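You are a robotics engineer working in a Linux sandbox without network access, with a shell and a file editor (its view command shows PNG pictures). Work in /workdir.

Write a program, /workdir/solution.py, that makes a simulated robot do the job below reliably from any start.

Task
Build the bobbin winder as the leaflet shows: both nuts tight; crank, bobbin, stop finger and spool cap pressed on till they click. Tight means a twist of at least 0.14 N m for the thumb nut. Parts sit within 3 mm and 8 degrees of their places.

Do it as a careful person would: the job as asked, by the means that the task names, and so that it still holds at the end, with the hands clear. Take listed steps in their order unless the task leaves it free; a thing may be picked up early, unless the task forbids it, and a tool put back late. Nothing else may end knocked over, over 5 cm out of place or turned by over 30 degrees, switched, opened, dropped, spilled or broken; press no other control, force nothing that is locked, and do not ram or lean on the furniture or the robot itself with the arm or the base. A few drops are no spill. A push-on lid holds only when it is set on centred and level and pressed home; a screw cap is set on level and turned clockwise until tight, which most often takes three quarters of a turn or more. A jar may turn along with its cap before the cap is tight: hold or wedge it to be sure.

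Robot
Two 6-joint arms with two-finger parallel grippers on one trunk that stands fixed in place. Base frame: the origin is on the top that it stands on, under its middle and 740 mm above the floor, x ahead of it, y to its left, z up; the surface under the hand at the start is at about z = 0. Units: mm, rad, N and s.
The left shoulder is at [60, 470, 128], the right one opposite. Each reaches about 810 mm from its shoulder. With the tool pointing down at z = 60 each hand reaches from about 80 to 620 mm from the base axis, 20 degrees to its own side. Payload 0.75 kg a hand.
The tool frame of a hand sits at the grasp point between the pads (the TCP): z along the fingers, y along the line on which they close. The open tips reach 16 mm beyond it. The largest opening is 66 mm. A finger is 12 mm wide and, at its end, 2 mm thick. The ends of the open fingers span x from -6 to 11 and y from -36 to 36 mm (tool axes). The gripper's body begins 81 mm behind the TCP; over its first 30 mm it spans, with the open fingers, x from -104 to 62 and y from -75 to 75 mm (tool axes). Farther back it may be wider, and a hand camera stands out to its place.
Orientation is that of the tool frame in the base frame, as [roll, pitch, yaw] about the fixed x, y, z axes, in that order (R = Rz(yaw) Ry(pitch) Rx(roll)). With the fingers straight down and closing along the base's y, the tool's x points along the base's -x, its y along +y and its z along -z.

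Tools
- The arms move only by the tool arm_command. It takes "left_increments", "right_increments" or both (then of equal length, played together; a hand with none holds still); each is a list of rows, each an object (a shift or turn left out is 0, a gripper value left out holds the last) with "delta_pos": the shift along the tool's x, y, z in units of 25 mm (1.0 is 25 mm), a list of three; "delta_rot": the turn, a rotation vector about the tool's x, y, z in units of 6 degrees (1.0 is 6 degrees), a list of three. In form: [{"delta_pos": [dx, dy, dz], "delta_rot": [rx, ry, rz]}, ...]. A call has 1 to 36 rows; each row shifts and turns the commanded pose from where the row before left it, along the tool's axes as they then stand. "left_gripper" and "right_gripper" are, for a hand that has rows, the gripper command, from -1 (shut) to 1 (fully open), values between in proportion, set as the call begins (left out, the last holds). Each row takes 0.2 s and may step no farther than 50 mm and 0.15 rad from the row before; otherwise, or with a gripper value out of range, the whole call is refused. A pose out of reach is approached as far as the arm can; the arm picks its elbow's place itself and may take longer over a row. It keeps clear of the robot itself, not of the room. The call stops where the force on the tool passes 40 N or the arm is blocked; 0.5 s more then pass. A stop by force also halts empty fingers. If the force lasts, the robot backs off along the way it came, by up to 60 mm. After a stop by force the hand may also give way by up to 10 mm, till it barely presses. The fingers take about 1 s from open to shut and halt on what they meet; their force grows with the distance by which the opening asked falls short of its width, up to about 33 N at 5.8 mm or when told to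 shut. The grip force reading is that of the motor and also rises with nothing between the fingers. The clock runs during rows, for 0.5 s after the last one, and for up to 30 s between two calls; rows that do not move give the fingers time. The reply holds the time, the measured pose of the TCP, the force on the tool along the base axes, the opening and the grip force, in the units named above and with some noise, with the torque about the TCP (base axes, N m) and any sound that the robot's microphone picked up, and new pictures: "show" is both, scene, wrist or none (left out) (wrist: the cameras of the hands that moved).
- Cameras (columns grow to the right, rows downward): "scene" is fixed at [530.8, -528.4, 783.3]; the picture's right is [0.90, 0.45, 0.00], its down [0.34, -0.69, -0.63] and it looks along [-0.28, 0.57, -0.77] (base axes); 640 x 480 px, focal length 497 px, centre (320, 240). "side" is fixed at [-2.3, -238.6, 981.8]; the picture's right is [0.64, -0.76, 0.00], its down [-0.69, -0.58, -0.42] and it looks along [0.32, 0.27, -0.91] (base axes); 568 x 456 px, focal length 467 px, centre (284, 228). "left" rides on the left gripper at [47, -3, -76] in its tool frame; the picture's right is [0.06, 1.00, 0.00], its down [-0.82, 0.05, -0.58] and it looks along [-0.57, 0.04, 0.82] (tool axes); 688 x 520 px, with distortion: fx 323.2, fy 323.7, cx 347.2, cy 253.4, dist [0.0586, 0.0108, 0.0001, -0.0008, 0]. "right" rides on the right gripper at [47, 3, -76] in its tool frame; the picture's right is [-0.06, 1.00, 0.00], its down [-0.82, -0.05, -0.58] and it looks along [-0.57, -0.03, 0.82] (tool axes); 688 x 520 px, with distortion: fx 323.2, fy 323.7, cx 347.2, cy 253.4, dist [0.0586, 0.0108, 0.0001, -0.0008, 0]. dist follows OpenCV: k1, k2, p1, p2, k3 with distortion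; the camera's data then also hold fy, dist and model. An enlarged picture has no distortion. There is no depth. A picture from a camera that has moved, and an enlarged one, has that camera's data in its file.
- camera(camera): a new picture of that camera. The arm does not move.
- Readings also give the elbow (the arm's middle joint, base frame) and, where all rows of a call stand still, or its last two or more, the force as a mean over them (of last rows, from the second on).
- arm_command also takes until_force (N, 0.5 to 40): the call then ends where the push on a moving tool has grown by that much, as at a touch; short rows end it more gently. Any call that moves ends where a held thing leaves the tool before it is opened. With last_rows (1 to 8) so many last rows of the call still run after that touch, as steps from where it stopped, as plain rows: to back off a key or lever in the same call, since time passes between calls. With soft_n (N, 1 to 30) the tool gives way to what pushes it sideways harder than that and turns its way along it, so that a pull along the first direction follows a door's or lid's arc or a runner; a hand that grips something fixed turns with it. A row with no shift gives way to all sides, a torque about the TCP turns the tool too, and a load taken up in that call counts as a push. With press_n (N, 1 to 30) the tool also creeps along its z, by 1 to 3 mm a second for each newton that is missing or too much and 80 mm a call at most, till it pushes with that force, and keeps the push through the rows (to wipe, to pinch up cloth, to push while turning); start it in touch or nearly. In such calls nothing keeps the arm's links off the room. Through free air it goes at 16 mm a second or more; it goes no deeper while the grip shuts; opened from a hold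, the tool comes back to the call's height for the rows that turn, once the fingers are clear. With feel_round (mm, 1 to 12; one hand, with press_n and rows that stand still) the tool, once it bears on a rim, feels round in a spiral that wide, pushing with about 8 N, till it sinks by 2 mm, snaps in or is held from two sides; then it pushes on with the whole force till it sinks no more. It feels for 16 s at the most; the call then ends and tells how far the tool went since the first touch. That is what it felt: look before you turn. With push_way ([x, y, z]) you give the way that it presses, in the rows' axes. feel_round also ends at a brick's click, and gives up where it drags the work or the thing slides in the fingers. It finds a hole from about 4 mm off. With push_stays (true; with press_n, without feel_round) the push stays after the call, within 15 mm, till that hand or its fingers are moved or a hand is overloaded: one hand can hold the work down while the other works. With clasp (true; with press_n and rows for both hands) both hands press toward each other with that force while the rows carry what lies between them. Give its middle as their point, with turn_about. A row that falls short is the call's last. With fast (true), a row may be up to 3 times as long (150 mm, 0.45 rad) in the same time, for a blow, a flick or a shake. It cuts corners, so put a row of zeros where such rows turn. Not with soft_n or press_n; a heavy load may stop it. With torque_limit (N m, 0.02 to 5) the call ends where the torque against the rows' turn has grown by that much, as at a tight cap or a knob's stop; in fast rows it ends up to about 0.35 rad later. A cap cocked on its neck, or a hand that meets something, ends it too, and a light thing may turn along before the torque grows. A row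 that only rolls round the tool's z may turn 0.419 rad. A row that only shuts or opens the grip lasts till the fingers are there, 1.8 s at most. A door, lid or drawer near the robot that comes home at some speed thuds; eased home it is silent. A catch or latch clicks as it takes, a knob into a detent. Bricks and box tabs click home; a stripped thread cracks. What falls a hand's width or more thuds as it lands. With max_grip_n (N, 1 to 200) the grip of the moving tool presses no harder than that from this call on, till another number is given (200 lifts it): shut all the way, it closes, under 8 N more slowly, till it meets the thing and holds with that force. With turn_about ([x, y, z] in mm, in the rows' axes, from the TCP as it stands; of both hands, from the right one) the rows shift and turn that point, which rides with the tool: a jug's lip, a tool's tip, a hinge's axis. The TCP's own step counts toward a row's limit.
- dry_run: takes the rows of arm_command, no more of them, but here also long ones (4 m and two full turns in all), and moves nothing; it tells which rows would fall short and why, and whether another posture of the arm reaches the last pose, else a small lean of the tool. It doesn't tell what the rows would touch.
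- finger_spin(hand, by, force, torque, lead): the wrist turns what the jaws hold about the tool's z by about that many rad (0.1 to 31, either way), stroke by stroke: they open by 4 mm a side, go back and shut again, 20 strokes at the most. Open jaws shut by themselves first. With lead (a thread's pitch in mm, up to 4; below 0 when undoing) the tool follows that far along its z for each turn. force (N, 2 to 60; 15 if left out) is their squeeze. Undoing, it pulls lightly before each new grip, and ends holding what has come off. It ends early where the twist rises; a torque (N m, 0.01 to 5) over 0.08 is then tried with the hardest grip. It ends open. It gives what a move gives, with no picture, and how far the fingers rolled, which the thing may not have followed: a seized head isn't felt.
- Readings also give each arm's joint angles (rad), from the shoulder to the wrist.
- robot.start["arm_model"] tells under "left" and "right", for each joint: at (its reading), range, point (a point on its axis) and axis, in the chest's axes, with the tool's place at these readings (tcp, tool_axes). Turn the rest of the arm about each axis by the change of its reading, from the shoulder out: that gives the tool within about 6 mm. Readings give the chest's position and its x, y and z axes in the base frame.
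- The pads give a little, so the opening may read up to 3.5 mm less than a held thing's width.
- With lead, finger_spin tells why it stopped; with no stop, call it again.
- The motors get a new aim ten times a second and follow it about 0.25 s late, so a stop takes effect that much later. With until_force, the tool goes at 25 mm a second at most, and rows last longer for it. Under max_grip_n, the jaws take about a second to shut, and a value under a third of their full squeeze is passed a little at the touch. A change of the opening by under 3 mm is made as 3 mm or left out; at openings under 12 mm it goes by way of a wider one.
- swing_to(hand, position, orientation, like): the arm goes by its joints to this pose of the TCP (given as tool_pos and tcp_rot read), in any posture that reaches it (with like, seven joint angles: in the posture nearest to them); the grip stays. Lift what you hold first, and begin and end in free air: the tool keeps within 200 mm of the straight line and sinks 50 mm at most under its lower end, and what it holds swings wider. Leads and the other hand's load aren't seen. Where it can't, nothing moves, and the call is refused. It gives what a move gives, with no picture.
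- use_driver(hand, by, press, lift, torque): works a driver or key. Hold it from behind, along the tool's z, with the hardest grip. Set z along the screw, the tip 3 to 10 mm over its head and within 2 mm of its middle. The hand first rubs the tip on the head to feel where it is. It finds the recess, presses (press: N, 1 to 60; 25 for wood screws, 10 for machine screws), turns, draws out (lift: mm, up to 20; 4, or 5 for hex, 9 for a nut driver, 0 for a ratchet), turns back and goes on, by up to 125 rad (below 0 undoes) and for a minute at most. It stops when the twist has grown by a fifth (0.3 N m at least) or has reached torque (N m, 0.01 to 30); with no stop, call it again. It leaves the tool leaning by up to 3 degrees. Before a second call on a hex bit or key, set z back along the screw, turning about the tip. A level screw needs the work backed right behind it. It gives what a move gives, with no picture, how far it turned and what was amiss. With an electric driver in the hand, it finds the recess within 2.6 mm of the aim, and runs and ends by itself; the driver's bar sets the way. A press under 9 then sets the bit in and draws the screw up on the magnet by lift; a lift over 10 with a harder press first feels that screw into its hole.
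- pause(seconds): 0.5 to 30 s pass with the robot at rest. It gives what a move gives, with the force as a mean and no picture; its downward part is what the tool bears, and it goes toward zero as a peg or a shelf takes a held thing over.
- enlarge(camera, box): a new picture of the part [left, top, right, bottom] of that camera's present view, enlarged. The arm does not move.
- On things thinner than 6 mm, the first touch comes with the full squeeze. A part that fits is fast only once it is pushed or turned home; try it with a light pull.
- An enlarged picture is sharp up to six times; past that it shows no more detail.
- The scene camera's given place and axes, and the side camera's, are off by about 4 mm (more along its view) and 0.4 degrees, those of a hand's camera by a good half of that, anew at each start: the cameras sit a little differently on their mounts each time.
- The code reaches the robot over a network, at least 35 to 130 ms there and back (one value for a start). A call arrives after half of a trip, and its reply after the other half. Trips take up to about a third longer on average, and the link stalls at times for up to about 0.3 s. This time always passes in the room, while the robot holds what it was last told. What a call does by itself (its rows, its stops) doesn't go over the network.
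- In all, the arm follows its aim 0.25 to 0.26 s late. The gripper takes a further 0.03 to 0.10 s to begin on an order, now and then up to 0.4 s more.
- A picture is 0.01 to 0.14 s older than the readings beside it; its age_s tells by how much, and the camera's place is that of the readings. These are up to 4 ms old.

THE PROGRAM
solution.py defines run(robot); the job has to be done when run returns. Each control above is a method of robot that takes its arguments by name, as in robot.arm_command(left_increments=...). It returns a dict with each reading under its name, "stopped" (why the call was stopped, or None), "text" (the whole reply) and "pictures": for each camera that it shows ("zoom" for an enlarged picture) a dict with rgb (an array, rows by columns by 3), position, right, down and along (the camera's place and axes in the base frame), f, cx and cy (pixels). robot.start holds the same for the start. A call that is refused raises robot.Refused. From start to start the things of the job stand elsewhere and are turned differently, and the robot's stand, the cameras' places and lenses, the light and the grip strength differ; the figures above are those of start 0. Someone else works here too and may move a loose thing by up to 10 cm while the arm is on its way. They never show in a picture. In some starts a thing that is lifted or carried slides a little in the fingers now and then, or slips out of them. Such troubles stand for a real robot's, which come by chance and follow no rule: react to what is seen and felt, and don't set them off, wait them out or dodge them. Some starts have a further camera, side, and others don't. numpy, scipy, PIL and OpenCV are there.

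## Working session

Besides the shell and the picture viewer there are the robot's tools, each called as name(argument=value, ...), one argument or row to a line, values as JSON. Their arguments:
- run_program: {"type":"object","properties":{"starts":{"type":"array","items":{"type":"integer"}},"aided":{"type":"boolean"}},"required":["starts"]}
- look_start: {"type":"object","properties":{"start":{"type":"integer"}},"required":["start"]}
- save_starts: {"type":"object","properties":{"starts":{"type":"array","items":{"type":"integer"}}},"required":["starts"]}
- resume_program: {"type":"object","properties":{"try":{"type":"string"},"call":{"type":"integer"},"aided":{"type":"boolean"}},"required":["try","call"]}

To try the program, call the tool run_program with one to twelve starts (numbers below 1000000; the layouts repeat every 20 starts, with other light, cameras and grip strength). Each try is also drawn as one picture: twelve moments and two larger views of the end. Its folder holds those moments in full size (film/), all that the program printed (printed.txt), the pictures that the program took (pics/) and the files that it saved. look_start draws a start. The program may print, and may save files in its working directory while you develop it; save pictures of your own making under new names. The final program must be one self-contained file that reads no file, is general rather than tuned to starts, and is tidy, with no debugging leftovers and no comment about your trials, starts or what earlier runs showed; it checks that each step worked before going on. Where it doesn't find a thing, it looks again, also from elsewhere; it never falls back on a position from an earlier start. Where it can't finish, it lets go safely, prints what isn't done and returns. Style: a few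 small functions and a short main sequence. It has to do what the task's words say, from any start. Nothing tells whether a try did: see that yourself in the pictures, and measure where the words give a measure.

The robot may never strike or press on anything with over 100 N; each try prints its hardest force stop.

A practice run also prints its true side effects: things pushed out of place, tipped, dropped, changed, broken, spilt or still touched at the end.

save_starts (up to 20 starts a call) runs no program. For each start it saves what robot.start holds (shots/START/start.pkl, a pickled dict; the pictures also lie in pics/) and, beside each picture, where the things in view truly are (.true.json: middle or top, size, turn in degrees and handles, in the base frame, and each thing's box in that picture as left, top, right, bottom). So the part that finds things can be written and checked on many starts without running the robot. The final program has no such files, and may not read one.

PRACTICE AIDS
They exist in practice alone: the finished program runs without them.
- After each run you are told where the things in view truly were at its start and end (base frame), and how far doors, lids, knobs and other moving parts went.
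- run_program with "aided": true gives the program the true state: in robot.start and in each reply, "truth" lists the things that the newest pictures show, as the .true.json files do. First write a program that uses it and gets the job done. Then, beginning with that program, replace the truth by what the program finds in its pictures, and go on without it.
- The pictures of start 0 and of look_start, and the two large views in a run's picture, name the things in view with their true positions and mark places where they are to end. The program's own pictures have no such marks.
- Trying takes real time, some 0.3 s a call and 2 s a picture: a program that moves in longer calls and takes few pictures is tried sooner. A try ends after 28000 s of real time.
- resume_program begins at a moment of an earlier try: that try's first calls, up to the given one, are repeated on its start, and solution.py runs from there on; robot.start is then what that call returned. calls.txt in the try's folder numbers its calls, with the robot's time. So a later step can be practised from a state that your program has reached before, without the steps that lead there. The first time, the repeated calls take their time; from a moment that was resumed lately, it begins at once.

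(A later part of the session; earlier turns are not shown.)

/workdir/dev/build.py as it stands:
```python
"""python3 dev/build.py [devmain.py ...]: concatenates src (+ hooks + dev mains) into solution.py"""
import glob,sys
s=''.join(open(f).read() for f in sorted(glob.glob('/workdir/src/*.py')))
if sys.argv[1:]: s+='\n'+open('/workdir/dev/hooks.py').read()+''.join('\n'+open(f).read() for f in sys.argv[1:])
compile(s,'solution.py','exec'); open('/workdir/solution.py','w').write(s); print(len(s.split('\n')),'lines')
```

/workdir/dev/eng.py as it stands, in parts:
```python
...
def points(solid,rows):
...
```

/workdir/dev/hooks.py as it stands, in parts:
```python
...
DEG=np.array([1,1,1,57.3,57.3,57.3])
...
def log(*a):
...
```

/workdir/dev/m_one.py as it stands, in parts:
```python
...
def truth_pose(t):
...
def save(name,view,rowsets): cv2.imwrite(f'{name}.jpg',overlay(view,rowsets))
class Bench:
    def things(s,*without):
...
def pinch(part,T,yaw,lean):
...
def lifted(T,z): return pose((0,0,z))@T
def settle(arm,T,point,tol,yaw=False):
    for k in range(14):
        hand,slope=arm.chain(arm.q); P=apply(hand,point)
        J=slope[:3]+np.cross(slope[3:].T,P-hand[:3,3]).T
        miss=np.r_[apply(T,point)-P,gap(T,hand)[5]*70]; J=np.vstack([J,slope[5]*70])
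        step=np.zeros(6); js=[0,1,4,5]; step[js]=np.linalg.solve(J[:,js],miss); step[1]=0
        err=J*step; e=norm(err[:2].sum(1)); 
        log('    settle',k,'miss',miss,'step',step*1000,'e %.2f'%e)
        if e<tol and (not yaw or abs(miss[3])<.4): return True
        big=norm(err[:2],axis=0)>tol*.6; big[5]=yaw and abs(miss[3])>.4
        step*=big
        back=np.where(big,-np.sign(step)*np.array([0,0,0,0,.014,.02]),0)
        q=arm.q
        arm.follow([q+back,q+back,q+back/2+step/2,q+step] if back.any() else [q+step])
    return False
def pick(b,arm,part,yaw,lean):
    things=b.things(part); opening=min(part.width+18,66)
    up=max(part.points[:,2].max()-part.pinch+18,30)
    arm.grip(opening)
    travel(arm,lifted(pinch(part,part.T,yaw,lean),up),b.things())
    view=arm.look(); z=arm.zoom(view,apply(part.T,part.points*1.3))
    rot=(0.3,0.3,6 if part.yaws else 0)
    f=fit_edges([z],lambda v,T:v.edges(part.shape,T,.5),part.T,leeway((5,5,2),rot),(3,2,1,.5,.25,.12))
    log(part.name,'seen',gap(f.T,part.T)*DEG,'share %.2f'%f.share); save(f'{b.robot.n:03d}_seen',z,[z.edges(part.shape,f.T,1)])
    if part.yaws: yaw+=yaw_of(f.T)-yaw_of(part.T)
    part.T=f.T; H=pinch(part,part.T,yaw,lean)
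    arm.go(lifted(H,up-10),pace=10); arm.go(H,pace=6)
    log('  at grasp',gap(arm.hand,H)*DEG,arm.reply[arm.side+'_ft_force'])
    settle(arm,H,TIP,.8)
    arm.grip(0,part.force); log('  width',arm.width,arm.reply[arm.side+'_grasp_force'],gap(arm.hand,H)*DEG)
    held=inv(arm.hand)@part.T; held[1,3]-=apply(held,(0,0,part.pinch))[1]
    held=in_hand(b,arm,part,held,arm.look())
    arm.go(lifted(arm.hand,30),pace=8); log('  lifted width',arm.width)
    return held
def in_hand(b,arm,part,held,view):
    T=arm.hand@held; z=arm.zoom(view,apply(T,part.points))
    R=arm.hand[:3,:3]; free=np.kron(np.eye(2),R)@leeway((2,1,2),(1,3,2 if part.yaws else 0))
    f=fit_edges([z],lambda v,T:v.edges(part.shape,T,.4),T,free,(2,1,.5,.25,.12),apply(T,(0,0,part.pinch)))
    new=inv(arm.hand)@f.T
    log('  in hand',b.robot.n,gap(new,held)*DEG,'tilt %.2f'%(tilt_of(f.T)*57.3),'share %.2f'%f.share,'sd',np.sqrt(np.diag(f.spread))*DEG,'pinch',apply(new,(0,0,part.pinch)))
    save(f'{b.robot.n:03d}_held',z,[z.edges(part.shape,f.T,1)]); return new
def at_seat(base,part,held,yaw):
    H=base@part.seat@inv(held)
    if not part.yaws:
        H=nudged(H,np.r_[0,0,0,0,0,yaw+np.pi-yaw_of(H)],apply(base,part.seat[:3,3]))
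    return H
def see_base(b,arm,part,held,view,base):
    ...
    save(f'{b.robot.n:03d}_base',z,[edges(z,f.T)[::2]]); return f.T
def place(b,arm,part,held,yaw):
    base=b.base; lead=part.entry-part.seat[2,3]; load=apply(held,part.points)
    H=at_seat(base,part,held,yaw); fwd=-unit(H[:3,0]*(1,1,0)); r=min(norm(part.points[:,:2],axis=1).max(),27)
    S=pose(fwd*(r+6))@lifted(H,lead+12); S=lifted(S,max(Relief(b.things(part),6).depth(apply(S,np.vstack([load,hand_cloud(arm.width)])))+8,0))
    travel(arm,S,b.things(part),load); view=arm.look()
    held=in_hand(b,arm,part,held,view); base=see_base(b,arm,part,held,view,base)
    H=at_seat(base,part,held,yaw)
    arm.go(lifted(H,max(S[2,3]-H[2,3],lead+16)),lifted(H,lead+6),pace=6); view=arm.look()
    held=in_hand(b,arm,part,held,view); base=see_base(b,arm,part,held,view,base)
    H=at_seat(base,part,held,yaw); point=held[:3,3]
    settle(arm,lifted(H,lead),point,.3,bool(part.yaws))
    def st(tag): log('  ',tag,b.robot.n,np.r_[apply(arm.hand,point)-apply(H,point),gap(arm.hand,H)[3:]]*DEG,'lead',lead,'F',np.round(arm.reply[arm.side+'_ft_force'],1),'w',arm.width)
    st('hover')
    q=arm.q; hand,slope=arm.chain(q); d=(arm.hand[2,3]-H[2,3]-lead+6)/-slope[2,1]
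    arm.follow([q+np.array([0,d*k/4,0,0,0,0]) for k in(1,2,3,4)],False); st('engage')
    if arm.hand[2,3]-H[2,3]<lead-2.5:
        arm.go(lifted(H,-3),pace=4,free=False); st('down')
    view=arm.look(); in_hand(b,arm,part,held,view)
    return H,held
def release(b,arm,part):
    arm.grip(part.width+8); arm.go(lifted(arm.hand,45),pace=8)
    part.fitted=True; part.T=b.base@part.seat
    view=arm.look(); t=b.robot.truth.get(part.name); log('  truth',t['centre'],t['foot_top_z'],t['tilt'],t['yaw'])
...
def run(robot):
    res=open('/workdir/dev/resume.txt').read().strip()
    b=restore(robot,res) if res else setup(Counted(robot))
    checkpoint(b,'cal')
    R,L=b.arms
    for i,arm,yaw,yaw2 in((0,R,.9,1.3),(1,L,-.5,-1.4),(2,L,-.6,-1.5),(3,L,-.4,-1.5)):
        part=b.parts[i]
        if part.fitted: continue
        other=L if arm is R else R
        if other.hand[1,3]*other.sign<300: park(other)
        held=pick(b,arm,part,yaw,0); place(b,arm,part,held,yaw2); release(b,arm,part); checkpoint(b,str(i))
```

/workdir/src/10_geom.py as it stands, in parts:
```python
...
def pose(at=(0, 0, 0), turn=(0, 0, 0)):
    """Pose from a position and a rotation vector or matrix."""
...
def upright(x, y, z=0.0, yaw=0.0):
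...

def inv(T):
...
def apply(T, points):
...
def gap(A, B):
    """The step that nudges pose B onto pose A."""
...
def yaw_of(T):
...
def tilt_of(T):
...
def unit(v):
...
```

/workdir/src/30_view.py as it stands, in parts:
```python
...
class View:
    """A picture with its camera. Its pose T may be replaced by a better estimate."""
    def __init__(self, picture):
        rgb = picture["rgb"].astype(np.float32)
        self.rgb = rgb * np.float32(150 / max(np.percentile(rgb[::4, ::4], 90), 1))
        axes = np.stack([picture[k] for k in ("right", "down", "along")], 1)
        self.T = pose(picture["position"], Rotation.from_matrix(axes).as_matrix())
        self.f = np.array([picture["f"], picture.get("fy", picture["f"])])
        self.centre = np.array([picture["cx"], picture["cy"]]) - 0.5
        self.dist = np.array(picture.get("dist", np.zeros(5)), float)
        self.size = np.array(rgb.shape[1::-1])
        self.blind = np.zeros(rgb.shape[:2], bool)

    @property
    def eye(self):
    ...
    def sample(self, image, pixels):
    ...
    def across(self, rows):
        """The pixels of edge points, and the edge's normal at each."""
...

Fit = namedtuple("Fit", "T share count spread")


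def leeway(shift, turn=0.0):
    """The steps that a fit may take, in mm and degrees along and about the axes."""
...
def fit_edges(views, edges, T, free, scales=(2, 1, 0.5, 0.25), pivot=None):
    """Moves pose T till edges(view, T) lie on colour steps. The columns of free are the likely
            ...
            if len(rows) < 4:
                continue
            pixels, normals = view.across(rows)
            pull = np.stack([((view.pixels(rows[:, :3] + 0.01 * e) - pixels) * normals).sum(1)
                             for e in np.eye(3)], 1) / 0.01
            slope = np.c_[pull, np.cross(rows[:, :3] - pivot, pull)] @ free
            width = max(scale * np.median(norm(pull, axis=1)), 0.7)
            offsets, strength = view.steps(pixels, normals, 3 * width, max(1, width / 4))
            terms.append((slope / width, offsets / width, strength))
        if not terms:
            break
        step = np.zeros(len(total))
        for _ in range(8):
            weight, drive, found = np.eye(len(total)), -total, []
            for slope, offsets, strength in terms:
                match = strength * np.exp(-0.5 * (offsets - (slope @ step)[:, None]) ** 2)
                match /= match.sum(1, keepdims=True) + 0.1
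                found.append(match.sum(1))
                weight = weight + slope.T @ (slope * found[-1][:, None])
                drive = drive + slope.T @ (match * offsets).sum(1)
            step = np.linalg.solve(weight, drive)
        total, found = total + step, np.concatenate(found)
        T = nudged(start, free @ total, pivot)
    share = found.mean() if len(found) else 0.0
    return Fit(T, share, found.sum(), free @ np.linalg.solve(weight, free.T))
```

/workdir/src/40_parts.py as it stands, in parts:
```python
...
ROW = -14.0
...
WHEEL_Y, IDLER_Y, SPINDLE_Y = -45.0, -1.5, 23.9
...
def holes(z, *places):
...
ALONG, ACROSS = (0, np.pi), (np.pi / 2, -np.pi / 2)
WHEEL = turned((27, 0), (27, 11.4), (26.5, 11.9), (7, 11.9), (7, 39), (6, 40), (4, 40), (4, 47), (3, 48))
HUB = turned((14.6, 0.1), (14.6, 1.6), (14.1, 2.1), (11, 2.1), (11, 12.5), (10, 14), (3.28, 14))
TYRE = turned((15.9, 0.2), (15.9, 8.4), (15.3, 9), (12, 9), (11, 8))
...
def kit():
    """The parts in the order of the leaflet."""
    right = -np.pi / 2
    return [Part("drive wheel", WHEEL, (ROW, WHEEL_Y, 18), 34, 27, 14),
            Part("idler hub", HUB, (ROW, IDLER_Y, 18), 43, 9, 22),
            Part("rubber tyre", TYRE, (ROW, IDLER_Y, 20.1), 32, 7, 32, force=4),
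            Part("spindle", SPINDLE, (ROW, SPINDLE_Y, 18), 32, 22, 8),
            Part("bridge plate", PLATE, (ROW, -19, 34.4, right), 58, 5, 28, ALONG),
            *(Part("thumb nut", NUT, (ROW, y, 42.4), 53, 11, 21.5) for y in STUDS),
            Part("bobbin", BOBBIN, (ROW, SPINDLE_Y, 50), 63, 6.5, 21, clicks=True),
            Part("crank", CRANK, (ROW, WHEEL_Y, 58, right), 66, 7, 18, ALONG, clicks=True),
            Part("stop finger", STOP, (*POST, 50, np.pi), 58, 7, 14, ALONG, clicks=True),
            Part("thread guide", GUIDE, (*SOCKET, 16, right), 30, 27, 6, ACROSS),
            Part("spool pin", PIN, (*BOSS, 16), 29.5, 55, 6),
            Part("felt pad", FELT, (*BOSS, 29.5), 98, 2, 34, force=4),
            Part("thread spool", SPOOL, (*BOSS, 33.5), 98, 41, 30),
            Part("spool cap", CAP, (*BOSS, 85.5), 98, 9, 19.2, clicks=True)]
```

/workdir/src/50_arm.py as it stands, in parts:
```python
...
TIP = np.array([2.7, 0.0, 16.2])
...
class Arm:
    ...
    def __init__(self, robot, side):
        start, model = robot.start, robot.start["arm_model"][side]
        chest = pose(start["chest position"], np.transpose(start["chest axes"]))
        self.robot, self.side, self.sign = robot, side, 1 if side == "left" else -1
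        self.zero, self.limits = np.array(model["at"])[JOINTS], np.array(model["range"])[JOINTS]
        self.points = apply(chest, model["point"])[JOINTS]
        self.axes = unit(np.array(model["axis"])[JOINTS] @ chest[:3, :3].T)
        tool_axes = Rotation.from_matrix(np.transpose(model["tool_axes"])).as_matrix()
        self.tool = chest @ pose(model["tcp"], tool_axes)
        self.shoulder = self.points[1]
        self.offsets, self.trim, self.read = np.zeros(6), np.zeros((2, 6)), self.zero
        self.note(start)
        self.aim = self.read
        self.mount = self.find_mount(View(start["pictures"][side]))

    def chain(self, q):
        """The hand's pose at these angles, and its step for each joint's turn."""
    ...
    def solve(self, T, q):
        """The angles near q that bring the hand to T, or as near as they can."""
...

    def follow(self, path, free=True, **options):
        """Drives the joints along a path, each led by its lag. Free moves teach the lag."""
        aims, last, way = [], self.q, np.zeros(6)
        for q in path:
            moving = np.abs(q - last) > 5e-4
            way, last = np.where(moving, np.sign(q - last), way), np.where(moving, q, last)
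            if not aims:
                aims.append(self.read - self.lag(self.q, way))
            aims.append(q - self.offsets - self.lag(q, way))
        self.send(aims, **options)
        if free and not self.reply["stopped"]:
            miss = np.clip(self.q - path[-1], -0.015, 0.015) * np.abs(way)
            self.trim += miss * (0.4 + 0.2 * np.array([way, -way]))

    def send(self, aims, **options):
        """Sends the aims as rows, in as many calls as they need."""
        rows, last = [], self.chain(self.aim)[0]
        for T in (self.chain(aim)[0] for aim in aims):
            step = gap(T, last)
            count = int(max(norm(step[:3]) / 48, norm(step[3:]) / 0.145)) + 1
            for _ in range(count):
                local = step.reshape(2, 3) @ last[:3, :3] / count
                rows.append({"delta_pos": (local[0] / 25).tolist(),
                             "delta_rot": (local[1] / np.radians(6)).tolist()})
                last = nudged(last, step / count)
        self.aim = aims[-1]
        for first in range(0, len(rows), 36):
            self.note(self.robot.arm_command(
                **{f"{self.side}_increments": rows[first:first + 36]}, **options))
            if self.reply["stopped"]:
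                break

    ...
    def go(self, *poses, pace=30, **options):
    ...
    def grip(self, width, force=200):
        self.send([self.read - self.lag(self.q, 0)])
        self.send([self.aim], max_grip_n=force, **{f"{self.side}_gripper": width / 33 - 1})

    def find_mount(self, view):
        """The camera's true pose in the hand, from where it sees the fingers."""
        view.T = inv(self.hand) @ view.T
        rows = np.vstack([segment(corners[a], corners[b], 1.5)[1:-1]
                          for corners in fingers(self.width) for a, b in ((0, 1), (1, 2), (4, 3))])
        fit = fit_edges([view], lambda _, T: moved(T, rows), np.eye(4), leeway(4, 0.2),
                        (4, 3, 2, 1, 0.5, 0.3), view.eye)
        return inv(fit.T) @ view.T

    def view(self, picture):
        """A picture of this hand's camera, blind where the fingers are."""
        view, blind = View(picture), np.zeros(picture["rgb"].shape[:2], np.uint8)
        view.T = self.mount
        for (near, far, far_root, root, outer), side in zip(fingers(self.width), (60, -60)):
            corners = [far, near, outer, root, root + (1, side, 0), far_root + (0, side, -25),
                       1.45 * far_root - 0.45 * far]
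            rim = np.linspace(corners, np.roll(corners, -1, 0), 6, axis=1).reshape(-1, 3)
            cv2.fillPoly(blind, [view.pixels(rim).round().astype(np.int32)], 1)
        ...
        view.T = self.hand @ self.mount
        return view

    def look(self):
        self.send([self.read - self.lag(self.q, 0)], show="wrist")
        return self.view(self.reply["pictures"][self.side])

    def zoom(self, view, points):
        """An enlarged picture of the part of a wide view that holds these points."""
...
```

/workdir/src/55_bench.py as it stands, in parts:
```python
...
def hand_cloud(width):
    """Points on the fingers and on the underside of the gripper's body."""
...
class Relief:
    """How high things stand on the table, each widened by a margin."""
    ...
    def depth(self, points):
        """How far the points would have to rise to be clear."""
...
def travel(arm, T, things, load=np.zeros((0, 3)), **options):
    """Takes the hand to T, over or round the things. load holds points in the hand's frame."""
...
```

```bash
cd /workdir && python3 - <<'E'
def sub(p,a,b,n=1):
    s=open(p).read(); assert s.count(a)>=1,(p,a); open(p,'w').write(s.replace(a,b) if n==0 else s.replace(a,b,n))
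# view: evidence of one picture is capped; coarse search
sub('src/30_view.py','''            terms.append((slope / width, offsets / width, strength))''','''            terms.append((slope / width, offsets / width, strength, min(1, EVIDENCE / len(rows))))''')
sub('src/30_view.py','for slope, offsets, strength in terms:','for slope, offsets, strength, worth in terms:')
sub('src/30_view.py','''weight = weight + slope.T @ (slope * found[-1][:, None])
                drive = drive + slope.T @ (match * offsets).sum(1)''','''weight = weight + worth * slope.T @ (slope * found[-1][:, None])
                drive = drive + worth * slope.T @ (match * offsets).sum(1)''')
sub('src/30_view.py','''Fit = namedtuple("Fit", "T share count spread")
''','''Fit = namedtuple("Fit", "T share count spread")
EVIDENCE = 60  # the most independent edge points that one picture counts for
''')
sub('src/30_view.py','''

Fit = namedtuple''','''
    def grain(self, shrink):
        """The way that edges run in the shrunk picture, as cosine and sine of the doubled angle."""
        if shrink not in self.grains:
            rgb = cv2.resize(self.rgb, None, fx=1 / shrink, fy=1 / shrink, interpolation=cv2.INTER_AREA)
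            rgb = cv2.GaussianBlur(rgb, (0, 0), 0.7)
            gx, gy = cv2.Sobel(rgb, -1, 1, 0) / 8, cv2.Sobel(rgb, -1, 0, 1) / 8
            xx, xy, yy = (gx * gx).sum(2), (gx * gy).sum(2), (gy * gy).sum(2)
            self.grains[shrink] = np.dstack([xx - yy, 2 * xy]) / (xx + yy + 16)[..., None]
        return self.grains[shrink]

    def search(self, rows, shifts, step):
        """How well the edges match for each of the shifts, which lie a step apart."""
        pixels, normals = self.across(rows)
        slope = np.stack([self.pixels(rows[:, :3] + e) - pixels for e in np.eye(3)])
        shrink = max(int(step * norm(slope[:2], axis=2).mean() / 1.5), 1)
        found = self.sample(self.grain(shrink), (pixels + np.tensordot(shifts, slope, 1) + 0.5) / shrink - 0.5)
        ways = np.c_[normals[:, 0] ** 2 - normals[:, 1] ** 2, 2 * normals[:, 0] * normals[:, 1]]
        return (found * ways).sum(2).mean(1)


Fit = namedtuple''')
sub('src/30_view.py','''        self.blind = np.zeros(rgb.shape[:2], bool)
''','''        self.blind, self.grains = np.zeros(rgb.shape[:2], bool), {}
''')
open('src/30_view.py','a').write('''

def best_match(view, edges, guesses, reach, step=0.8, axes=np.eye(3)[:2]):
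    """The guess and its shift along two axes with which the edges match best, and that match."""
    span = np.arange(-reach, reach + step / 2, step)
    shifts = np.stack(np.meshgrid(span, span), -1).reshape(-1, 2) @ axes
    best = guesses[0], 0.0
    for T in guesses:
        rows = edges(view, T)
        if len(rows) > 8:
            scores = view.search(rows[::len(rows) // 250 + 1], shifts, step)
            if scores.max() > best[1]:
                best = pose(shifts[scores.argmax()]) @ T, scores.max()
    return best
''')
sub('src/40_parts.py','''(4, 40), (4, 47), (3, 48))''','''(4, 40), (4, 47), (3, 48))
WHEEL += holes(11.95, (0, 21), (0, 23))''')
sub('src/40_parts.py','(ROW, SPINDLE_Y, 18), 32, 22, 8)','(ROW, SPINDLE_Y, 18), 32, 8, 18)')
# arm
sub('src/50_arm.py','''        self.mount = self.find_mount(View(start["pictures"][side]))''','''        view = View(start["pictures"][side])
        self.given_mount = inv(self.hand) @ view.T
        self.mount = self.find_mount(view)''')
sub('src/50_arm.py','view.T = inv(self.hand) @ view.T\n        rows','view.T = self.given_mount\n        rows')
sub('src/50_arm.py','''        view.T = self.mount
''','''        self.read = self.solve(view.T @ inv(self.given_mount), self.read)
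        view.T = self.mount
''')
s=open('src/50_arm.py').read()
a=s.index('    def follow('); b=s.index('    def send(')
s=s[:a]+'''    def follow(self, path, free=True, **options):
        """Drives the joints along a path, each led by its lag. Long free moves teach the lag."""
        aims, last, way, run = [], self.q, np.zeros(6), np.zeros(6)
        for q in path:
            step = np.where(np.abs(q - last) > 1e-3, q - last, 0)
            run = np.where(step * way < 0, 0, run) + np.abs(step)
            way, last = np.where(step, np.sign(step), way), last + step
            for to in [q] if aims else [self.q, q]:
                aims.append(np.where(way, to - self.offsets - self.lag(to, way), self.aim))
        self.send(aims, **options)
        if free and not self.reply["stopped"]:
            miss = np.clip(self.q - path[-1], -0.01, 0.01) * (run > 0.015)
            self.trim += miss * (0.25 + 0.15 * np.array([way, -way]))

    def rest(self, **options):
        """Eases the shoulder and the elbow, so that the hand stays where it is."""
        eased = self.read - self.lag(self.q, 0)
        self.send([np.r_[self.aim[0], eased[1:3], self.aim[3:]]], **options)

'''+s[b:]
s=s.replace('''        self.send([self.read - self.lag(self.q, 0)])
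        self.send([self.aim], max_grip_n''','''        self.send([self.aim], max_grip_n''')
s=s.replace('''self.send([self.read - self.lag(self.q, 0)], show="wrist")''','''self.rest(show="wrist")''')
open('src/50_arm.py','w').write(s)

s=open('dev/m_one.py').read()
a=s.index('def settle'); b=s.index('def at_seat')
s=s[:a]+'''def settle(arm,T,point,tol,yaw=False):
    way=np.zeros(6)
    for k in range(14):
        hand,slope=arm.chain(arm.q); P=apply(hand,point)
        J=slope[:3]+np.cross(slope[3:].T,P-hand[:3,3]).T
        miss=np.r_[apply(T,point)-P,gap(T,hand)[5]*70]; J=np.vstack([J,slope[5]*70])
        step=np.zeros(6); js=[0,1,4,5]; step[js]=np.linalg.solve(J[:,js],miss); step[1]=0
        off=norm((J*step)[:2],axis=0); off[5]=abs(miss[3])*yaw*.7
        step*=off>tol
        log('    settle',k,'z %.1f'%-miss[2],'off',off[[0,4,5]],'step',step[[0,4,5]]*1000)
        if not step.any(): return True
        aim=arm.aim.copy(); aims=[]
        for j in(0,5):
            if step[j]:
                lag=arm.read[j]-aim[j]; s=np.sign(step[j])
                aim[j]+=step[j]+s*max(0,.0018+s*(lag-arm.lag(arm.q,0)[j])) if s!=way[j] else step[j]; way[j]=s
        if step[4]:
            want=arm.read[4]+step[4]; aim[4]=want+.003 if not way[4] else aim[4]+.5*step[4]; way[4]=1
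            aims=[aim-np.eye(6)[4]*x for x in(.03,.03,.015,.005)]
        arm.send(aims+[aim])
    return False
REC=[]
def rec(tag,part,view,T,**k):
    d=dict(view.__dict__); d['rgb']=d['rgb'].astype(np.float16); d['grains']={}
    pickle.dump((tag,part.name,d,T,k),open('rec.pkl','ab'))
def sight(b,arm,part,yaw,lean):
    up=max(part.points[:,2].max()-part.pinch+18,30)
    travel(arm,lifted(pinch(part,part.T,yaw,lean),up),b.things())
    view=arm.look(); t=b.robot.truth.get(part.name)
    if part.name not in('thumb nut','crank') and norm(truth_pose(t)[:2,3]-part.T[:2,3])>20:
        part.T=truth_pose(t); log('MOVED'); return sight(b,arm,part,yaw,lean)
    z=arm.zoom(view,np.vstack([apply(part.T,part.points)+(i,j,0) for i in(-8,8) for j in(-8,8)]))
    edges=lambda v,T:v.edges(part.shape,T,.5)
    T,score=best_match(z,edges,[lifted(part.T,dz)@upright(0,0,0,a) for dz in(-3,0,3) for a in((-.04,-.02,0,.02,.04) if part.yaws else (0,))],10)
    f=fit_edges([z],edges,T,leeway((2,2,2),(0.3,0.3,2 if part.yaws else 0)),(1,.5,.25,.12))
    log(part.name,'seen',gap(f.T,part.T)*DEG,'score %.2f share %.2f'%(score,f.share)); save(f'{b.robot.n:03d}_seen',z,[z.edges(part.shape,f.T,1)]); rec('seen',part,z,f.T)
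    if part.yaws: yaw+=yaw_of(f.T)-yaw_of(part.T)
    part.T=f.T; return yaw,up
def pick(b,arm,part,yaw,lean):
    arm.grip(min(part.width+18,66))
    yaw,up=sight(b,arm,part,yaw,lean); H=pinch(part,part.T,yaw,lean)
    arm.go(lifted(H,up-10),H,pace=6)
    log('  at grasp',gap(arm.hand,H)*DEG,arm.reply[arm.side+'_ft_force'])
    settle(arm,H,TIP,.8); arm.rest()
    arm.grip(0,part.force); log('  width',arm.width,arm.reply[arm.side+'_grasp_force'],gap(arm.hand,H)*DEG)
    held=inv(arm.hand)@part.T; held[1,3]-=apply(held,(0,0,part.pinch))[1]
    held=in_hand(b,arm,part,held,arm.look())
    arm.go(lifted(arm.hand,30),pace=8); log('  lifted width',arm.width)
    return held
def in_hand(b,arm,part,held,view):
    z=arm.zoom(view,apply(arm.hand@held,part.points)); T=arm.hand@held
    R=arm.hand[:3,:3]; free=np.kron(np.eye(2),R)@leeway((1,.5,.7),(.5,1,1 if part.yaws else 0))
    f=fit_edges([z],lambda v,T:v.edges(part.shape,T,.4),T,free,(1,.5,.25,.12),apply(T,(0,0,part.pinch)))
    new=inv(arm.hand)@f.T
    log('  in hand',b.robot.n,gap(new,held)*DEG,'tilt %.2f'%(tilt_of(f.T)*57.3),'share %.2f'%f.share,'sd',np.sqrt(np.diag(f.spread))*DEG,'pinch',apply(new,(0,0,part.pinch)))
    save(f'{b.robot.n:03d}_held',z,[z.edges(part.shape,f.T,1)]); rec('held',part,z,f.T,hand=arm.hand); return new
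'''+s[b:]
a=s.index('def place'); b=s.index('def release')
s=s[:a]+'''def line_up(b,arm,part,held,yaw):
    base=b.base; lead=part.entry-part.seat[2,3]; load=apply(held,part.points)
    H=at_seat(base,part,held,yaw); fwd=-unit(H[:3,0]*(1,1,0)); r=min(norm(part.points[:,:2],axis=1).max(),27)
    S=pose(-fwd*(r+6))@lifted(H,lead+12); S=lifted(S,max(Relief(b.things(part),6).depth(apply(S,np.vstack([load,hand_cloud(arm.width)])))+8,0))
    travel(arm,S,b.things(part),load); view=arm.look()
    held=in_hand(b,arm,part,held,view); base=see_base(b,arm,part,held,view,base)
    H=at_seat(base,part,held,yaw)
    arm.go(lifted(H,max(S[2,3]-H[2,3],lead+16)),pace=10)
    return H,held,base
def engage(b,arm,part,H,held,off=(0,0,0)):
    point=held[:3,3]; lead=part.entry-part.seat[2,3]; E=pose(off)@lifted(H,lead)
    def st(tag): log('  ',tag,b.robot.n,np.r_[apply(arm.hand,point)-apply(E,point),gap(arm.hand,H)[3:]]*DEG,'F',np.round(arm.reply[arm.side+'_ft_force'],1),'w',arm.width)
    q=arm.solve(E,arm.q); dq=np.eye(6)[1]/arm.chain(q)[1][2,1]
    arm.follow([q+dq*z for z in(14,14,11,8,6)])
    settle(arm,E,point,.3,bool(part.yaws)); st('hover')
    d=arm.hand[2,3]-E[2,3]+5
    arm.follow([arm.q-dq*d*k/5 for k in(1,2,3,4,5)],False); st('engage')
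    return arm.hand[2,3]-E[2,3]
def place(b,arm,part,held,yaw):
    H,held,base=line_up(b,arm,part,held,yaw); point=held[:3,3]
    if engage(b,arm,part,H,held)<-2.5:
        arm.go(lifted(H,-3),pace=4,free=False); log('   down',np.r_[apply(arm.hand,point)-apply(H,point),gap(arm.hand,H)[3:]]*DEG,np.round(arm.reply[arm.side+'_ft_force'],1))
    return H,held
def capture(b,arm,part,held,yaw,offs):
    for o in offs:
        H,held,base=line_up(b,arm,part,held,yaw); lead=part.entry-part.seat[2,3]
        z=engage(b,arm,part,H,held,(*o,0)); log('CAPTURE',part.name,o,'z %.1f'%z)
        q=arm.q; dq=np.eye(6)[1]/arm.chain(q)[1][2,1]; arm.follow([q+dq*z for z in(3,6,9,12,16)],False)
    return held
'''+s[b:]
s=s.replace("held=pick(b,arm,part,yaw,0); place(","held=pick(b,arm,part,yaw,0)\n        if i==1: held=capture(b,arm,part,held,yaw2,[(0,0),(1,0),(-1,0),(1.6,0),(-1.6,0),(2.3,0),(-2.3,0),(0,1),(0,-1),(0,1.6),(0,-1.6),(0,2.3),(0,-2.3)])\n        place(")
open('dev/m_one.py','w').write(s)
E
python3 dev/build.py dev/m_one.py
```

```text
999 lines
```

run_program(
  starts=[0],
  aided=true,
)

```text
start 0: the program ran to its end; ended at 468 s after 330 calls; force stops 0; side effects: none; picture: runs/019_start0/film.png
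truly, at the start (base frame, mm): drive wheel middle [409.0, -213.0, 24.0], turned -56.0 degrees; idler hub middle [338.0, 364.0, 7.0], turned 83.0 degrees; rubber tyre middle [362.0, 229.0, 5.0], turned -157.0 degrees; spindle middle [430.0, 352.0, 23.0], turned 24.0 degrees; bridge plate middle [338.0, -53.0, 16.0], turned -100.0 degrees; spool pin middle [296.0, 150.0, 49.0], turned -89.0 degrees; felt pad middle [294.0, 254.0, 20.0], turned -89.0 degrees; thread spool middle [203.0, 394.0, 26.0], turned -97.0 degrees; thread guide middle [295.0, 202.0, 32.0], turned -89.0 degrees; thumb nut middle [481.0, -251.0, 7.0], turned 100.0 degrees; thumb nut middle [266.0, -340.0, 7.0], turned 145.0 degrees; crank middle [185.0, -277.0, 8.0], turned 6.0 degrees; bobbin middle [325.0, 68.0, 6.0], turned 76.0 degrees; stop finger middle [277.0, -193.0, 6.0], turned -72.0 degrees; spool cap middle [59.0, -181.0, 6.0], turned -130.0 degrees; pin rest middle [295.0, 202.0, 13.0], turned -89.0 degrees
truly, at the end (base frame, mm): drive wheel middle [411.0, -213.0, 24.0], turned -49.0 degrees; idler hub middle [206.0, -21.0, 25.0], turned 15.0 degrees; rubber tyre middle [206.0, -21.0, 26.0], turned 150.0 degrees; spindle middle [206.0, 4.0, 41.0], turned -41.0 degrees; bridge plate middle [338.0, -53.0, 16.0], turned -100.0 degrees; spool pin middle [296.0, 150.0, 49.0], turned -89.0 degrees; felt pad middle [294.0, 254.0, 20.0], turned -89.0 degrees; thread spool middle [203.0, 394.0, 26.0], turned -97.0 degrees; thread guide middle [295.0, 202.0, 32.0], turned -89.0 degrees; thumb nut middle [481.0, -251.0, 7.0], turned 100.0 degrees; thumb nut middle [266.0, -340.0, 7.0], turned 145.0 degrees; crank middle [185.0, -277.0, 8.0], turned 6.0 degrees; bobbin middle [325.0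, 68.0, 6.0], turned 76.0 degrees; stop finger middle [277.0, -193.0, 6.0], turned -72.0 degrees; spool cap middle [59.0, -181.0, 6.0], turned -130.0 degrees; winder base middle [220.0, -20.0, 29.0], turned -90.0 degrees
```

```bash
cd /workdir && cat runs/019*/log.txt | grep -v settle | cut -c1-170 | sed 's/sd \[[^]]*\]//'; grep -c settle runs/019*/log.txt
```

```text
CHECKPOINT cal 34 clock 75.0
drive wheel seen [ 3.73  4.51 -1.65  0.13  0.15  0.  ] score 0.85 share 0.81
  at grasp [-0.55 -0.48 -0.76 -0.38 -0.06  0.06] [1.8, 1.3, 3.6]
  width 12.6 33.3 [ 0.6   0.61 -0.93 -0.04 -0.48 -0.03]
  in hand 43 [ 0.2  -0.36  0.1   0.53  0.03  0.  ] tilt 0.38 share 0.83  pinch [ 3.78 -0.11 10.35]
   call 44 arm_command | clock: 87.8 / right joints allow a turn about the tool's z of: [3.142, -2.793] / stopped in row 5 (right hand): the held thing left the tool; the
  lifted width 0.0
  in hand 47 [ 0.03  0.08 -0.02 -0.04 -0.35 -0.  ] tilt 1.73 share 0.33  pinch [ 3.96 -0.06 10.33]
  base 48 [ 0.63  0.87 -0.45  0.28  0.08  0.28] share 0.78 
   hover 53 [ 0.45  0.75  4.23  0.69 -0.54  0.3 ] F [-1.3 -0.2  0.4] w 0.0
   engage 54 [-0.43 -1.48 -3.32 -0.35 -0.22  0.3 ] F [-1.6 -1.8  3.6] w 0.0
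   down [ 2.06  0.72 -1.1  -0.11 -0.42  0.3 ] [0.  1.8 4.7]
  truth [411.0, -213.0, 24.0] [0.0, 48.0] 0 -49.0
CHECKPOINT 0 58 clock 108.4
idler hub seen [ 0.22  2.2  -1.96 -0.3  -0.72  0.  ] score 0.81 share 0.72
  at grasp [ 1.59 -0.14 -1.19  0.    0.1  -0.04] [1.6, -0.9, 4.0]
  width 27.4 32.9 [-2.16  1.06 -2.54  0.39  0.93 -0.14]
  in hand 69 [-0.89 -0.    0.33 -0.02 -0.83 -0.  ] tilt 1.57 share 0.77  pinch [-0.61 -0.01  8.99]
  lifted width 27.4
  in hand 73 [-0.05 -0.01  0.04  0.03 -0.15  0.  ] tilt 0.53 share 0.81  pinch [-0.64 -0.01  9.03]
  base 74 [-0.53 -0.4  -0.46 -0.12 -0.1  -0.02] share 0.36 
   hover 87 [-0.05 -0.18  0.08  0.05  0.16  0.37] F [ 1.2 -2.2  1.5] w 27.4
   engage 88 [-0.04 -0.66 -3.2   0.12  0.05  0.35] F [ 3.  -3.9  4.6] w 27.4
CAPTURE idler hub (0, 0) z -3.2
  in hand 92 [-0.01 -0.   -0.01  0.06 -0.55 -0.  ] tilt 0.82 share 0.82  pinch [-0.56 -0.    9.03]
  base 93 [-0.3  -0.67  0.26 -0.33 -0.04 -0.04] share 0.31 
   hover 100 [-0.22 -0.3   1.88 -0.48  0.04 -0.2 ] F [-1.9  5.8 -0.1] w 27.4
   engage 101 [-0.88  0.28 -3.11  0.01  0.24 -0.19] F [ 0.5 -1.5  3.7] w 27.4
CAPTURE idler hub (1, 0) z -3.1
  in hand 105 [ 0.   -0.01 -0.04  0.05 -0.44 -0.  ] tilt 0.39 share 0.82  pinch [-0.49 -0.    8.99]
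  base 106 [-0.59 -0.07 -0.38 -0.2  -0.08 -0.06] share 0.31 
   hover 112 [ 0.3  -0.04  1.31 -0.37 -0.03 -0.11] F [-0.3  0.6  1.1] w 27.4
   engage 113 [-0.84  1.26 -0.97  0.23  0.18  0.03] F [0.4 0.8 8.4] w 27.4
CAPTURE idler hub (-1, 0) z -1.0
  in hand 117 [ 0.04  0.02 -0.07  0.06 -1.54  0.  ] tilt 1.52 share 0.83  pinch [-0.2   0.02  8.94]
  base 118 [-0.42 -0.29 -0.46  0.01 -0.12 -0.14] share 0.29 
   hover 129 [ 0.1   0.24 -0.29 -0.25  0.2   0.04] F [0.3 0.7 0.8] w 27.4
   engage 130 [ 0.07  0.63 -1.08  0.03  0.31  0.05] F [-2.8 10.   3.2] w 27.4
CAPTURE idler hub (1.6, 0) z -1.1
  in hand 134 [-0.01 -0.02 -0.05  0.07 -0.31  0.  ] tilt 0.34 share 0.84  pinch [-0.16  0.01  8.9 ]
  base 135 [-0.37 -0.16 -0.24 -0.14 -0.12 -0.14] share 0.28 
   hover 141 [-0.26 -0.03  0.28 -0.33  0.07  0.32] F [0.5 0.1 0.7] w 27.4
   engage 142 [-0.51  0.4  -1.02  0.05  0.25  0.4 ] F [-2.2  8.2  4.6] w 27.4
CAPTURE idler hub (-1.6, 0) z -1.0
  in hand 146 [ 0.01 -0.01 -0.03  0.03 -0.32 -0.  ] tilt 0.57 share 0.84  pinch [-0.1   0.01  8.87]
  base 147 [-0.44 -0.27 -0.42 -0.25 -0.06 -0.07] share 0.33 
   hover 163 [-1.15  0.35 -1.45 -0.27  0.52 -0.08] F [-4.5  5.3  0.3] w 27.4
   engage 164 [-1.15  0.39 -1.55 -0.16  0.53  0.04] F [-5.2  8.3  2.3] w 27.4
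CAPTURE idler hub (2.3, 0) z -1.5
  in hand 168 [ 0.03 -0.   -0.07  0.02 -0.31  0.  ] tilt 0.51 share 0.84  pinch [-0.01  0.01  8.81]
  base 169 [-0.44 -0.23 -0.44 -0.23 -0.04 -0.  ] share 0.31 
   hover 174 [-0.02 -0.04  0.23 -0.3  -0.09  0.05] F [-0.6  3.   0.2] w 27.4
   engage 175 [-0.32  0.75 -0.95 -0.02 -0.05  0.06] F [-1.8  6.4  6.4] w 27.4
CAPTURE idler hub (-2.3, 0) z -0.9
  in hand 179 [ 0.01 -0.01 -0.04  0.04 -0.42 -0.  ] tilt 0.95 share 0.84  pinch [0.06 0.01 8.78]
  base 180 [-0.5  -0.27 -0.71 -0.22 -0.14 -0.09] share 0.31 
   hover 186 [ 0.01  0.11  1.19 -0.41 -0.1   0.2 ] F [-3.4  8.8 -0.7] w 27.4
   engage 187 [-0.1   0.18 -1.1  -0.19 -0.06  0.2 ] F [-0.3  0.9  3.4] w 27.4
CAPTURE idler hub (0, 1) z -1.1
  in hand 191 [ 0.02  0.03 -0.04  0.03 -0.21  0.  ] tilt 0.65 share 0.84  pinch [0.11 0.05 8.74]
  base 192 [-0.45 -0.1  -0.45 -0.15 -0.19 -0.1 ] share 0.31 
   hover 194 [-0.02 -0.78  6.11 -0.6  -0.38 -0.28] F [ 0.4 -2.   2.1] w 27.4
   engage 195 [-0.56  0.75 -2.82  0.41 -0.22 -0.17] F [-1.2  7.4  2.6] w 27.4
CAPTURE idler hub (0, -1) z -2.8
  in hand 199 [-0.   -0.01 -0.02  0.02 -0.16 -0.  ] tilt 0.72 share 0.84  pinch [0.14 0.05 8.72]
  base 200 [-0.43 -0.18 -0.4  -0.27 -0.11 -0.12] share 0.31 
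   hover 206 [-0.18 -0.41  0.68 -0.25 -0.22  0.33] F [0.3 1.2 0.1] w 27.4
   engage 207 [-0.53  0.77 -0.99  0.3  -0.01  0.24] F [-0.3 -0.9  8.1] w 27.4
CAPTURE idler hub (0, 1.6) z -1.0
  in hand 211 [ 0.06  0.03 -0.12  0.12 -2.17 -0.  ] tilt 2.80 share 0.84  pinch [0.54 0.1  8.66]
  base 212 [-0.26 -0.27  0.17 -0.77 -0.   -0.21] share 0.27 
   hover 218 [-0.14  0.05 -0.64 -0.36  0.52  0.17] F [ 0.5 -0.1  0.3] w 27.4
   engage 219 [-0.41  1.61 -5.9   0.41  0.76  0.21] F [-3.4 11.8 -1.2] w 27.4
CAPTURE idler hub (0, -1.6) z -5.9
  in hand 223 [ 0.01 -0.03 -0.13  0.1  -0.33  0.  ] tilt 0.50 share 0.84  pinch [0.6  0.09 8.53]
  base 224 [-0.36 -0.01 -0.43 -0.18 -0.1  -0.07] share 0.31 
   hover 226 [ 0.08 -0.66  3.09 -0.49  0.22  0.19] F [-2.   5.9  0.2] w 27.4
   engage 227 [-0.27  0.57 -0.99 -0.11  0.4   0.2 ] F [-2.9  8.7  6.5] w 27.4
CAPTURE idler hub (0, 2.3) z -1.0
  in hand 231 [ 0.05  0.01 -0.13  0.08 -1.58  0.  ] tilt 2.04 share 0.85  pinch [0.89 0.11 8.44]
  base 232 [-0.43 -0.21  0.09 -0.53  0.06 -0.25] share 0.27 
   hover 239 [-0.    0.13 -1.1  -0.12 -0.2  -0.28] F [-0.9  5.8 -0.6] w 27.4
   engage 240 [-0.41  2.1  -7.01  0.79 -0.11 -0.28] F [-2.5  8.3  0.1] w 27.4
CAPTURE idler hub (0, -2.3) z -7.0
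  in hand 244 [-0.14  0.02 -0.15 -0.48  1.98  0.  ] tilt 1.80 share 0.80  pinch [0.44 0.05 8.24]
  base 245 [-0.59 -0.06 -0.12 -0.15 -0.21 -0.04] share 0.29 
   hover 261 [-0.02 -0.66 -2.98 -0.51 -0.01 -0.25] F [  4.5 -21.1   3.8] w 27.4
   engage 262 [-0.01 -0.13 -2.47 -0.39  0.01 -0.3 ] F [  1.8 -13.8   8.4] w 27.0
  truth [206.0, -22.0, 25.0] [18.0, 32.0] 0 15.0
CHECKPOINT 1 265 clock 378.2
rubber tyre seen [ 0.    1.37  0.85 -0.17 -0.23 -0.  ] score 0.80 share 0.70
  at grasp [ 0.75 -0.25 -2.73  0.05  0.27  0.08] [1.0, -0.8, 3.9]
  width 31.1 3.4 [ 0.62 -1.01 -1.31  0.35  0.48  0.11]
  in hand 278 [ 0.85  0.01  1.42  0.03 -0.17  0.  ] tilt 0.69 share 0.74  pinch [ 4.55  0.01 11.35]
  lifted width 31.1
  in hand 282 [-0.04 -0.01  0.06  0.02 -0.09  0.  ] tilt 0.10 share 0.82  pinch [ 4.52  0.01 11.4 ]
  base 283 [-0.49  0.   -0.58 -0.18 -0.09 -0.04] share 0.31 
   hover 298 [ 0.07  0.07  0.44 -0.41  0.28 -0.26] F [-0.5  3.9  0. ] w 31.1
   engage 299 [-0.49  0.35 -6.3   0.09  0.43 -0.26] F [-2.1  9.3  0.5] w 31.1
   down [-0.86  0.07 -0.35 -0.01 -0.08 -0.26] [ 2.4 -4.1  9. ]
  truth [206.0, -21.0, 26.0] [21.0, 30.0] 0 150.0
CHECKPOINT 2 303 clock 426.8
spindle seen [-0.69  2.93 -1.75 -0.03  0.01  0.  ] score 0.57 share 0.74
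  at grasp [ 2.84  1.68 -2.23  0.08  0.32 -0.03] [0.9, 0.4, 4.9]
  width 16.6 33.5 [ 0.63 -3.03 -0.7   0.33  0.7  -0.52]
  in hand 315 [-0.33  0.08 -0.06 -0.18  0.2  -0.  ] tilt 0.17 share 0.82  pinch [ 3.99  0.06 10.5 ]
  lifted width 16.6
  in hand 319 [ 0.1   0.    2.09  0.   -0.45 -0.  ] tilt 0.68 share 0.82  pinch [ 4.15  0.06 12.6 ]
  base 320 [-0.68 -0.19  0.06 -0.12 -0.01 -0.15] share 0.47 
   hover 325 [-0.18 -0.29  1.22 -0.67 -0.14  0.07] F [-2.1  8.8 -0.3] w 16.6
   engage 326 [-0.29 -0.27 -2.53 -0.33 -0.11  0.07] F [0.  1.7 4.2] w 16.6
   down [-0.19 -0.45 -0.21 -0.04 -0.01 -0.27] [ 1.2 -4.5 10.1]
  truth [206.0, 4.0, 41.0] [18.0, 63.0] 0 -41.0
CHECKPOINT 3 330 clock 467.9
127
```

```bash
cd /workdir && grep -E "settle|CAPT" runs/019*/log.txt | sed -n 8,75p | cut -c1-110; grep "call 44" runs/019*/log.txt
```

```text
    settle 0 z 4.3 off [0.31 2.23 0.  ] step [-0.6  10.26 -0.  ]
    settle 1 z 2.2 off [1.27 1.76 0.  ] step [ 2.49 -8.07 -0.  ]
    settle 2 z 1.5 off [1.25 0.25 0.  ] step [ 2.44  0.   -0.  ]
    settle 3 z 1.4 off [1.05 0.12 0.  ] step [ 2.06 -0.   -0.  ]
    settle 4 z 1.4 off [0.37 1.61 0.  ] step [-0.73 -7.38 -0.  ]
    settle 5 z 0.6 off [1.84 0.5  0.  ] step [ 3.59  2.31 -0.  ]
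    settle 6 z 0.5 off [1.62 0.21 0.  ] step [ 3.16  0.   -0.  ]
    settle 7 z 0.4 off [1.11 1.53 0.  ] step [ 2.18 -7.03 -0.  ]
    settle 8 z 0.2 off [0.47 0.96 0.  ] step [-0.91  4.43 -0.  ]
    settle 9 z 0.3 off [2.54 0.29 0.  ] step [ 4.97  0.   -0.  ]
    settle 10 z 0.2 off [2.44 0.28 0.  ] step [ 4.77  0.   -0.  ]
    settle 11 z 0.1 off [0.11 0.14 0.  ] step [-0.  0. -0.]
CAPTURE idler hub (0, 0) z -3.2
    settle 0 z 6.6 off [0.53 0.08 0.  ] step [-1.04 -0.    0.  ]
    settle 1 z 4.6 off [0.82 0.19 0.  ] step [ 1.6 -0.   0. ]
    settle 2 z 4.4 off [0.85 0.25 0.  ] step [ 1.65 -0.    0.  ]
    settle 3 z 4.2 off [0.85 0.23 0.  ] step [ 1.65 -0.    0.  ]
    settle 4 z 4.1 off [0.37 0.35 0.  ] step [ 0.72 -1.61  0.  ]
    settle 5 z 1.9 off [0.29 0.08 0.  ] step [-0. -0.  0.]
CAPTURE idler hub (1, 0) z -3.1
    settle 0 z 6.5 off [0.38 0.3  0.  ] step [-0.75 -1.4   0.  ]
    settle 1 z 2.7 off [1.63 0.78 0.  ] step [ 3.19 -3.6   0.  ]
    settle 2 z 2.4 off [1.63 0.39 0.  ] step [ 3.19 -1.78  0.  ]
    settle 3 z 1.5 off [0.34 0.03 0.  ] step [0.66 0.   0.  ]
    settle 4 z 1.3 off [0.28 0.09 0.  ] step [ 0. -0.  0.]
CAPTURE idler hub (-1, 0) z -1.0
    settle 0 z 5.1 off [2.4  0.18 0.  ] step [-4.69 -0.   -0.  ]
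    settle 1 z 3.6 off [0.33 0.46 0.  ] step [ 0.65 -2.13 -0.  ]
    settle 2 z 1.9 off [0.14 0.75 0.  ] step [ 0.   -3.45 -0.  ]
    settle 3 z 1.7 off [0.23 0.34 0.  ] step [ 0.   -1.59 -0.  ]
    settle 4 z 1.1 off [0.24 0.88 0.  ] step [ 0.    4.06 -0.  ]
    settle 5 z 0.7 off [0.27 0.32 0.  ] step [ 0.   -1.46 -0.  ]
    settle 6 z 0.1 off [0.29 0.4  0.  ] step [ 0.    1.83 -0.  ]
    settle 7 z 0.3 off [0.29 1.47 0.  ] step [ 0.   -6.79 -0.  ]
    settle 8 z -0.2 off [0.65 0.76 0.  ] step [1.27 3.5  0.  ]
    settle 9 z -0.3 off [0.16 0.15 0.  ] step [ 0. -0. -0.]
CAPTURE idler hub (1.6, 0) z -1.1
    settle 0 z 4.8 off [0.67 0.53 0.  ] step [-1.31 -2.44 -0.  ]
    settle 1 z 1.6 off [1.57 0.48 0.  ] step [ 3.09 -2.22 -0.  ]
    settle 2 z 0.8 off [1.57 0.84 0.  ] step [ 3.08 -3.88 -0.  ]
    settle 3 z 0.6 off [0.2  0.68 0.  ] step [-0.    3.13 -0.  ]
    settle 4 z 0.3 off [0.27 0.09 0.  ] step [-0. -0. -0.]
CAPTURE idler hub (-1.6, 0) z -1.0
    settle 0 z 1.5 off [2.15 0.65 0.  ] step [ 4.21 -3.   -0.  ]
    settle 1 z 0.9 off [1.68 0.98 0.  ] step [3.28 4.53 0.  ]
    settle 2 z 0.0 off [0.7 0.7 0. ] step [ 1.36 -3.22  0.  ]
    settle 3 z -0.6 off [0.17 0.55 0.  ] step [-0.   -2.53  0.  ]
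    settle 4 z -1.0 off [0.38 1.03 0.  ] step [-0.75  4.76 -0.  ]
    settle 5 z -1.0 off [1.52 0.37 0.  ] step [ 2.97 -1.71  0.  ]
    settle 6 z -1.0 off [1.68 0.82 0.  ] step [3.27 3.77 0.  ]
    settle 7 z -1.0 off [0.51 0.22 0.  ] step [1. 0. 0.]
    settle 8 z -1.0 off [0.41 0.2  0.  ] step [0.8 0.  0. ]
    settle 9 z -1.0 off [0.44 0.1  0.  ] step [0.86 0.   0.  ]
    settle 10 z -1.0 off [1.2  1.02 0.  ] step [-2.35 -4.7  -0.  ]
    settle 11 z -1.7 off [0.75 1.06 0.  ] step [-1.47  4.87 -0.  ]
    settle 12 z -1.7 off [0.8  0.27 0.  ] step [-1.56  0.    0.  ]
    settle 13 z -1.8 off [0.84 0.16 0.  ] step [-1.63 -0.    0.  ]
CAPTURE idler hub (2.3, 0) z -1.5
    settle 0 z 2.5 off [0.54 0.58 0.  ] step [-1.05 -2.66 -0.  ]
    settle 1 z 1.2 off [1.91 0.94 0.  ] step [ 3.74  4.33 -0.  ]
    settle 2 z 0.6 off [1.62 2.28 0.  ] step [ 3.17 10.5  -0.  ]
    settle 3 z 0.2 off [0.03 0.   0.  ] step [-0. -0. -0.]
CAPTURE idler hub (-2.3, 0) z -0.9
    settle 0 z 2.7 off [1.01 1.05 0.  ] step [-1.98 -4.85 -0.  ]
    settle 1 z 1.8 off [0.91 1.92 0.  ] step [ 1.78  8.87 -0.  ]
    settle 2 z 1.6 off [0.59 1.86 0.  ] step [ 1.15  8.58 -0.  ]
    settle 3 z 1.4 off [0.33 0.9  0.  ] step [ 0.65  4.16 -0.  ]
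    settle 4 z 1.2 off [0.04 0.3  0.  ] step [ 0. -0. -0.]
   call 44 arm_command | clock: 87.8 / right joints allow a turn about the tool's z of: [3.142, -2.793] / stopped in row 5 (right hand): the held thing left the tool; the commanded pose is now the measured one
```

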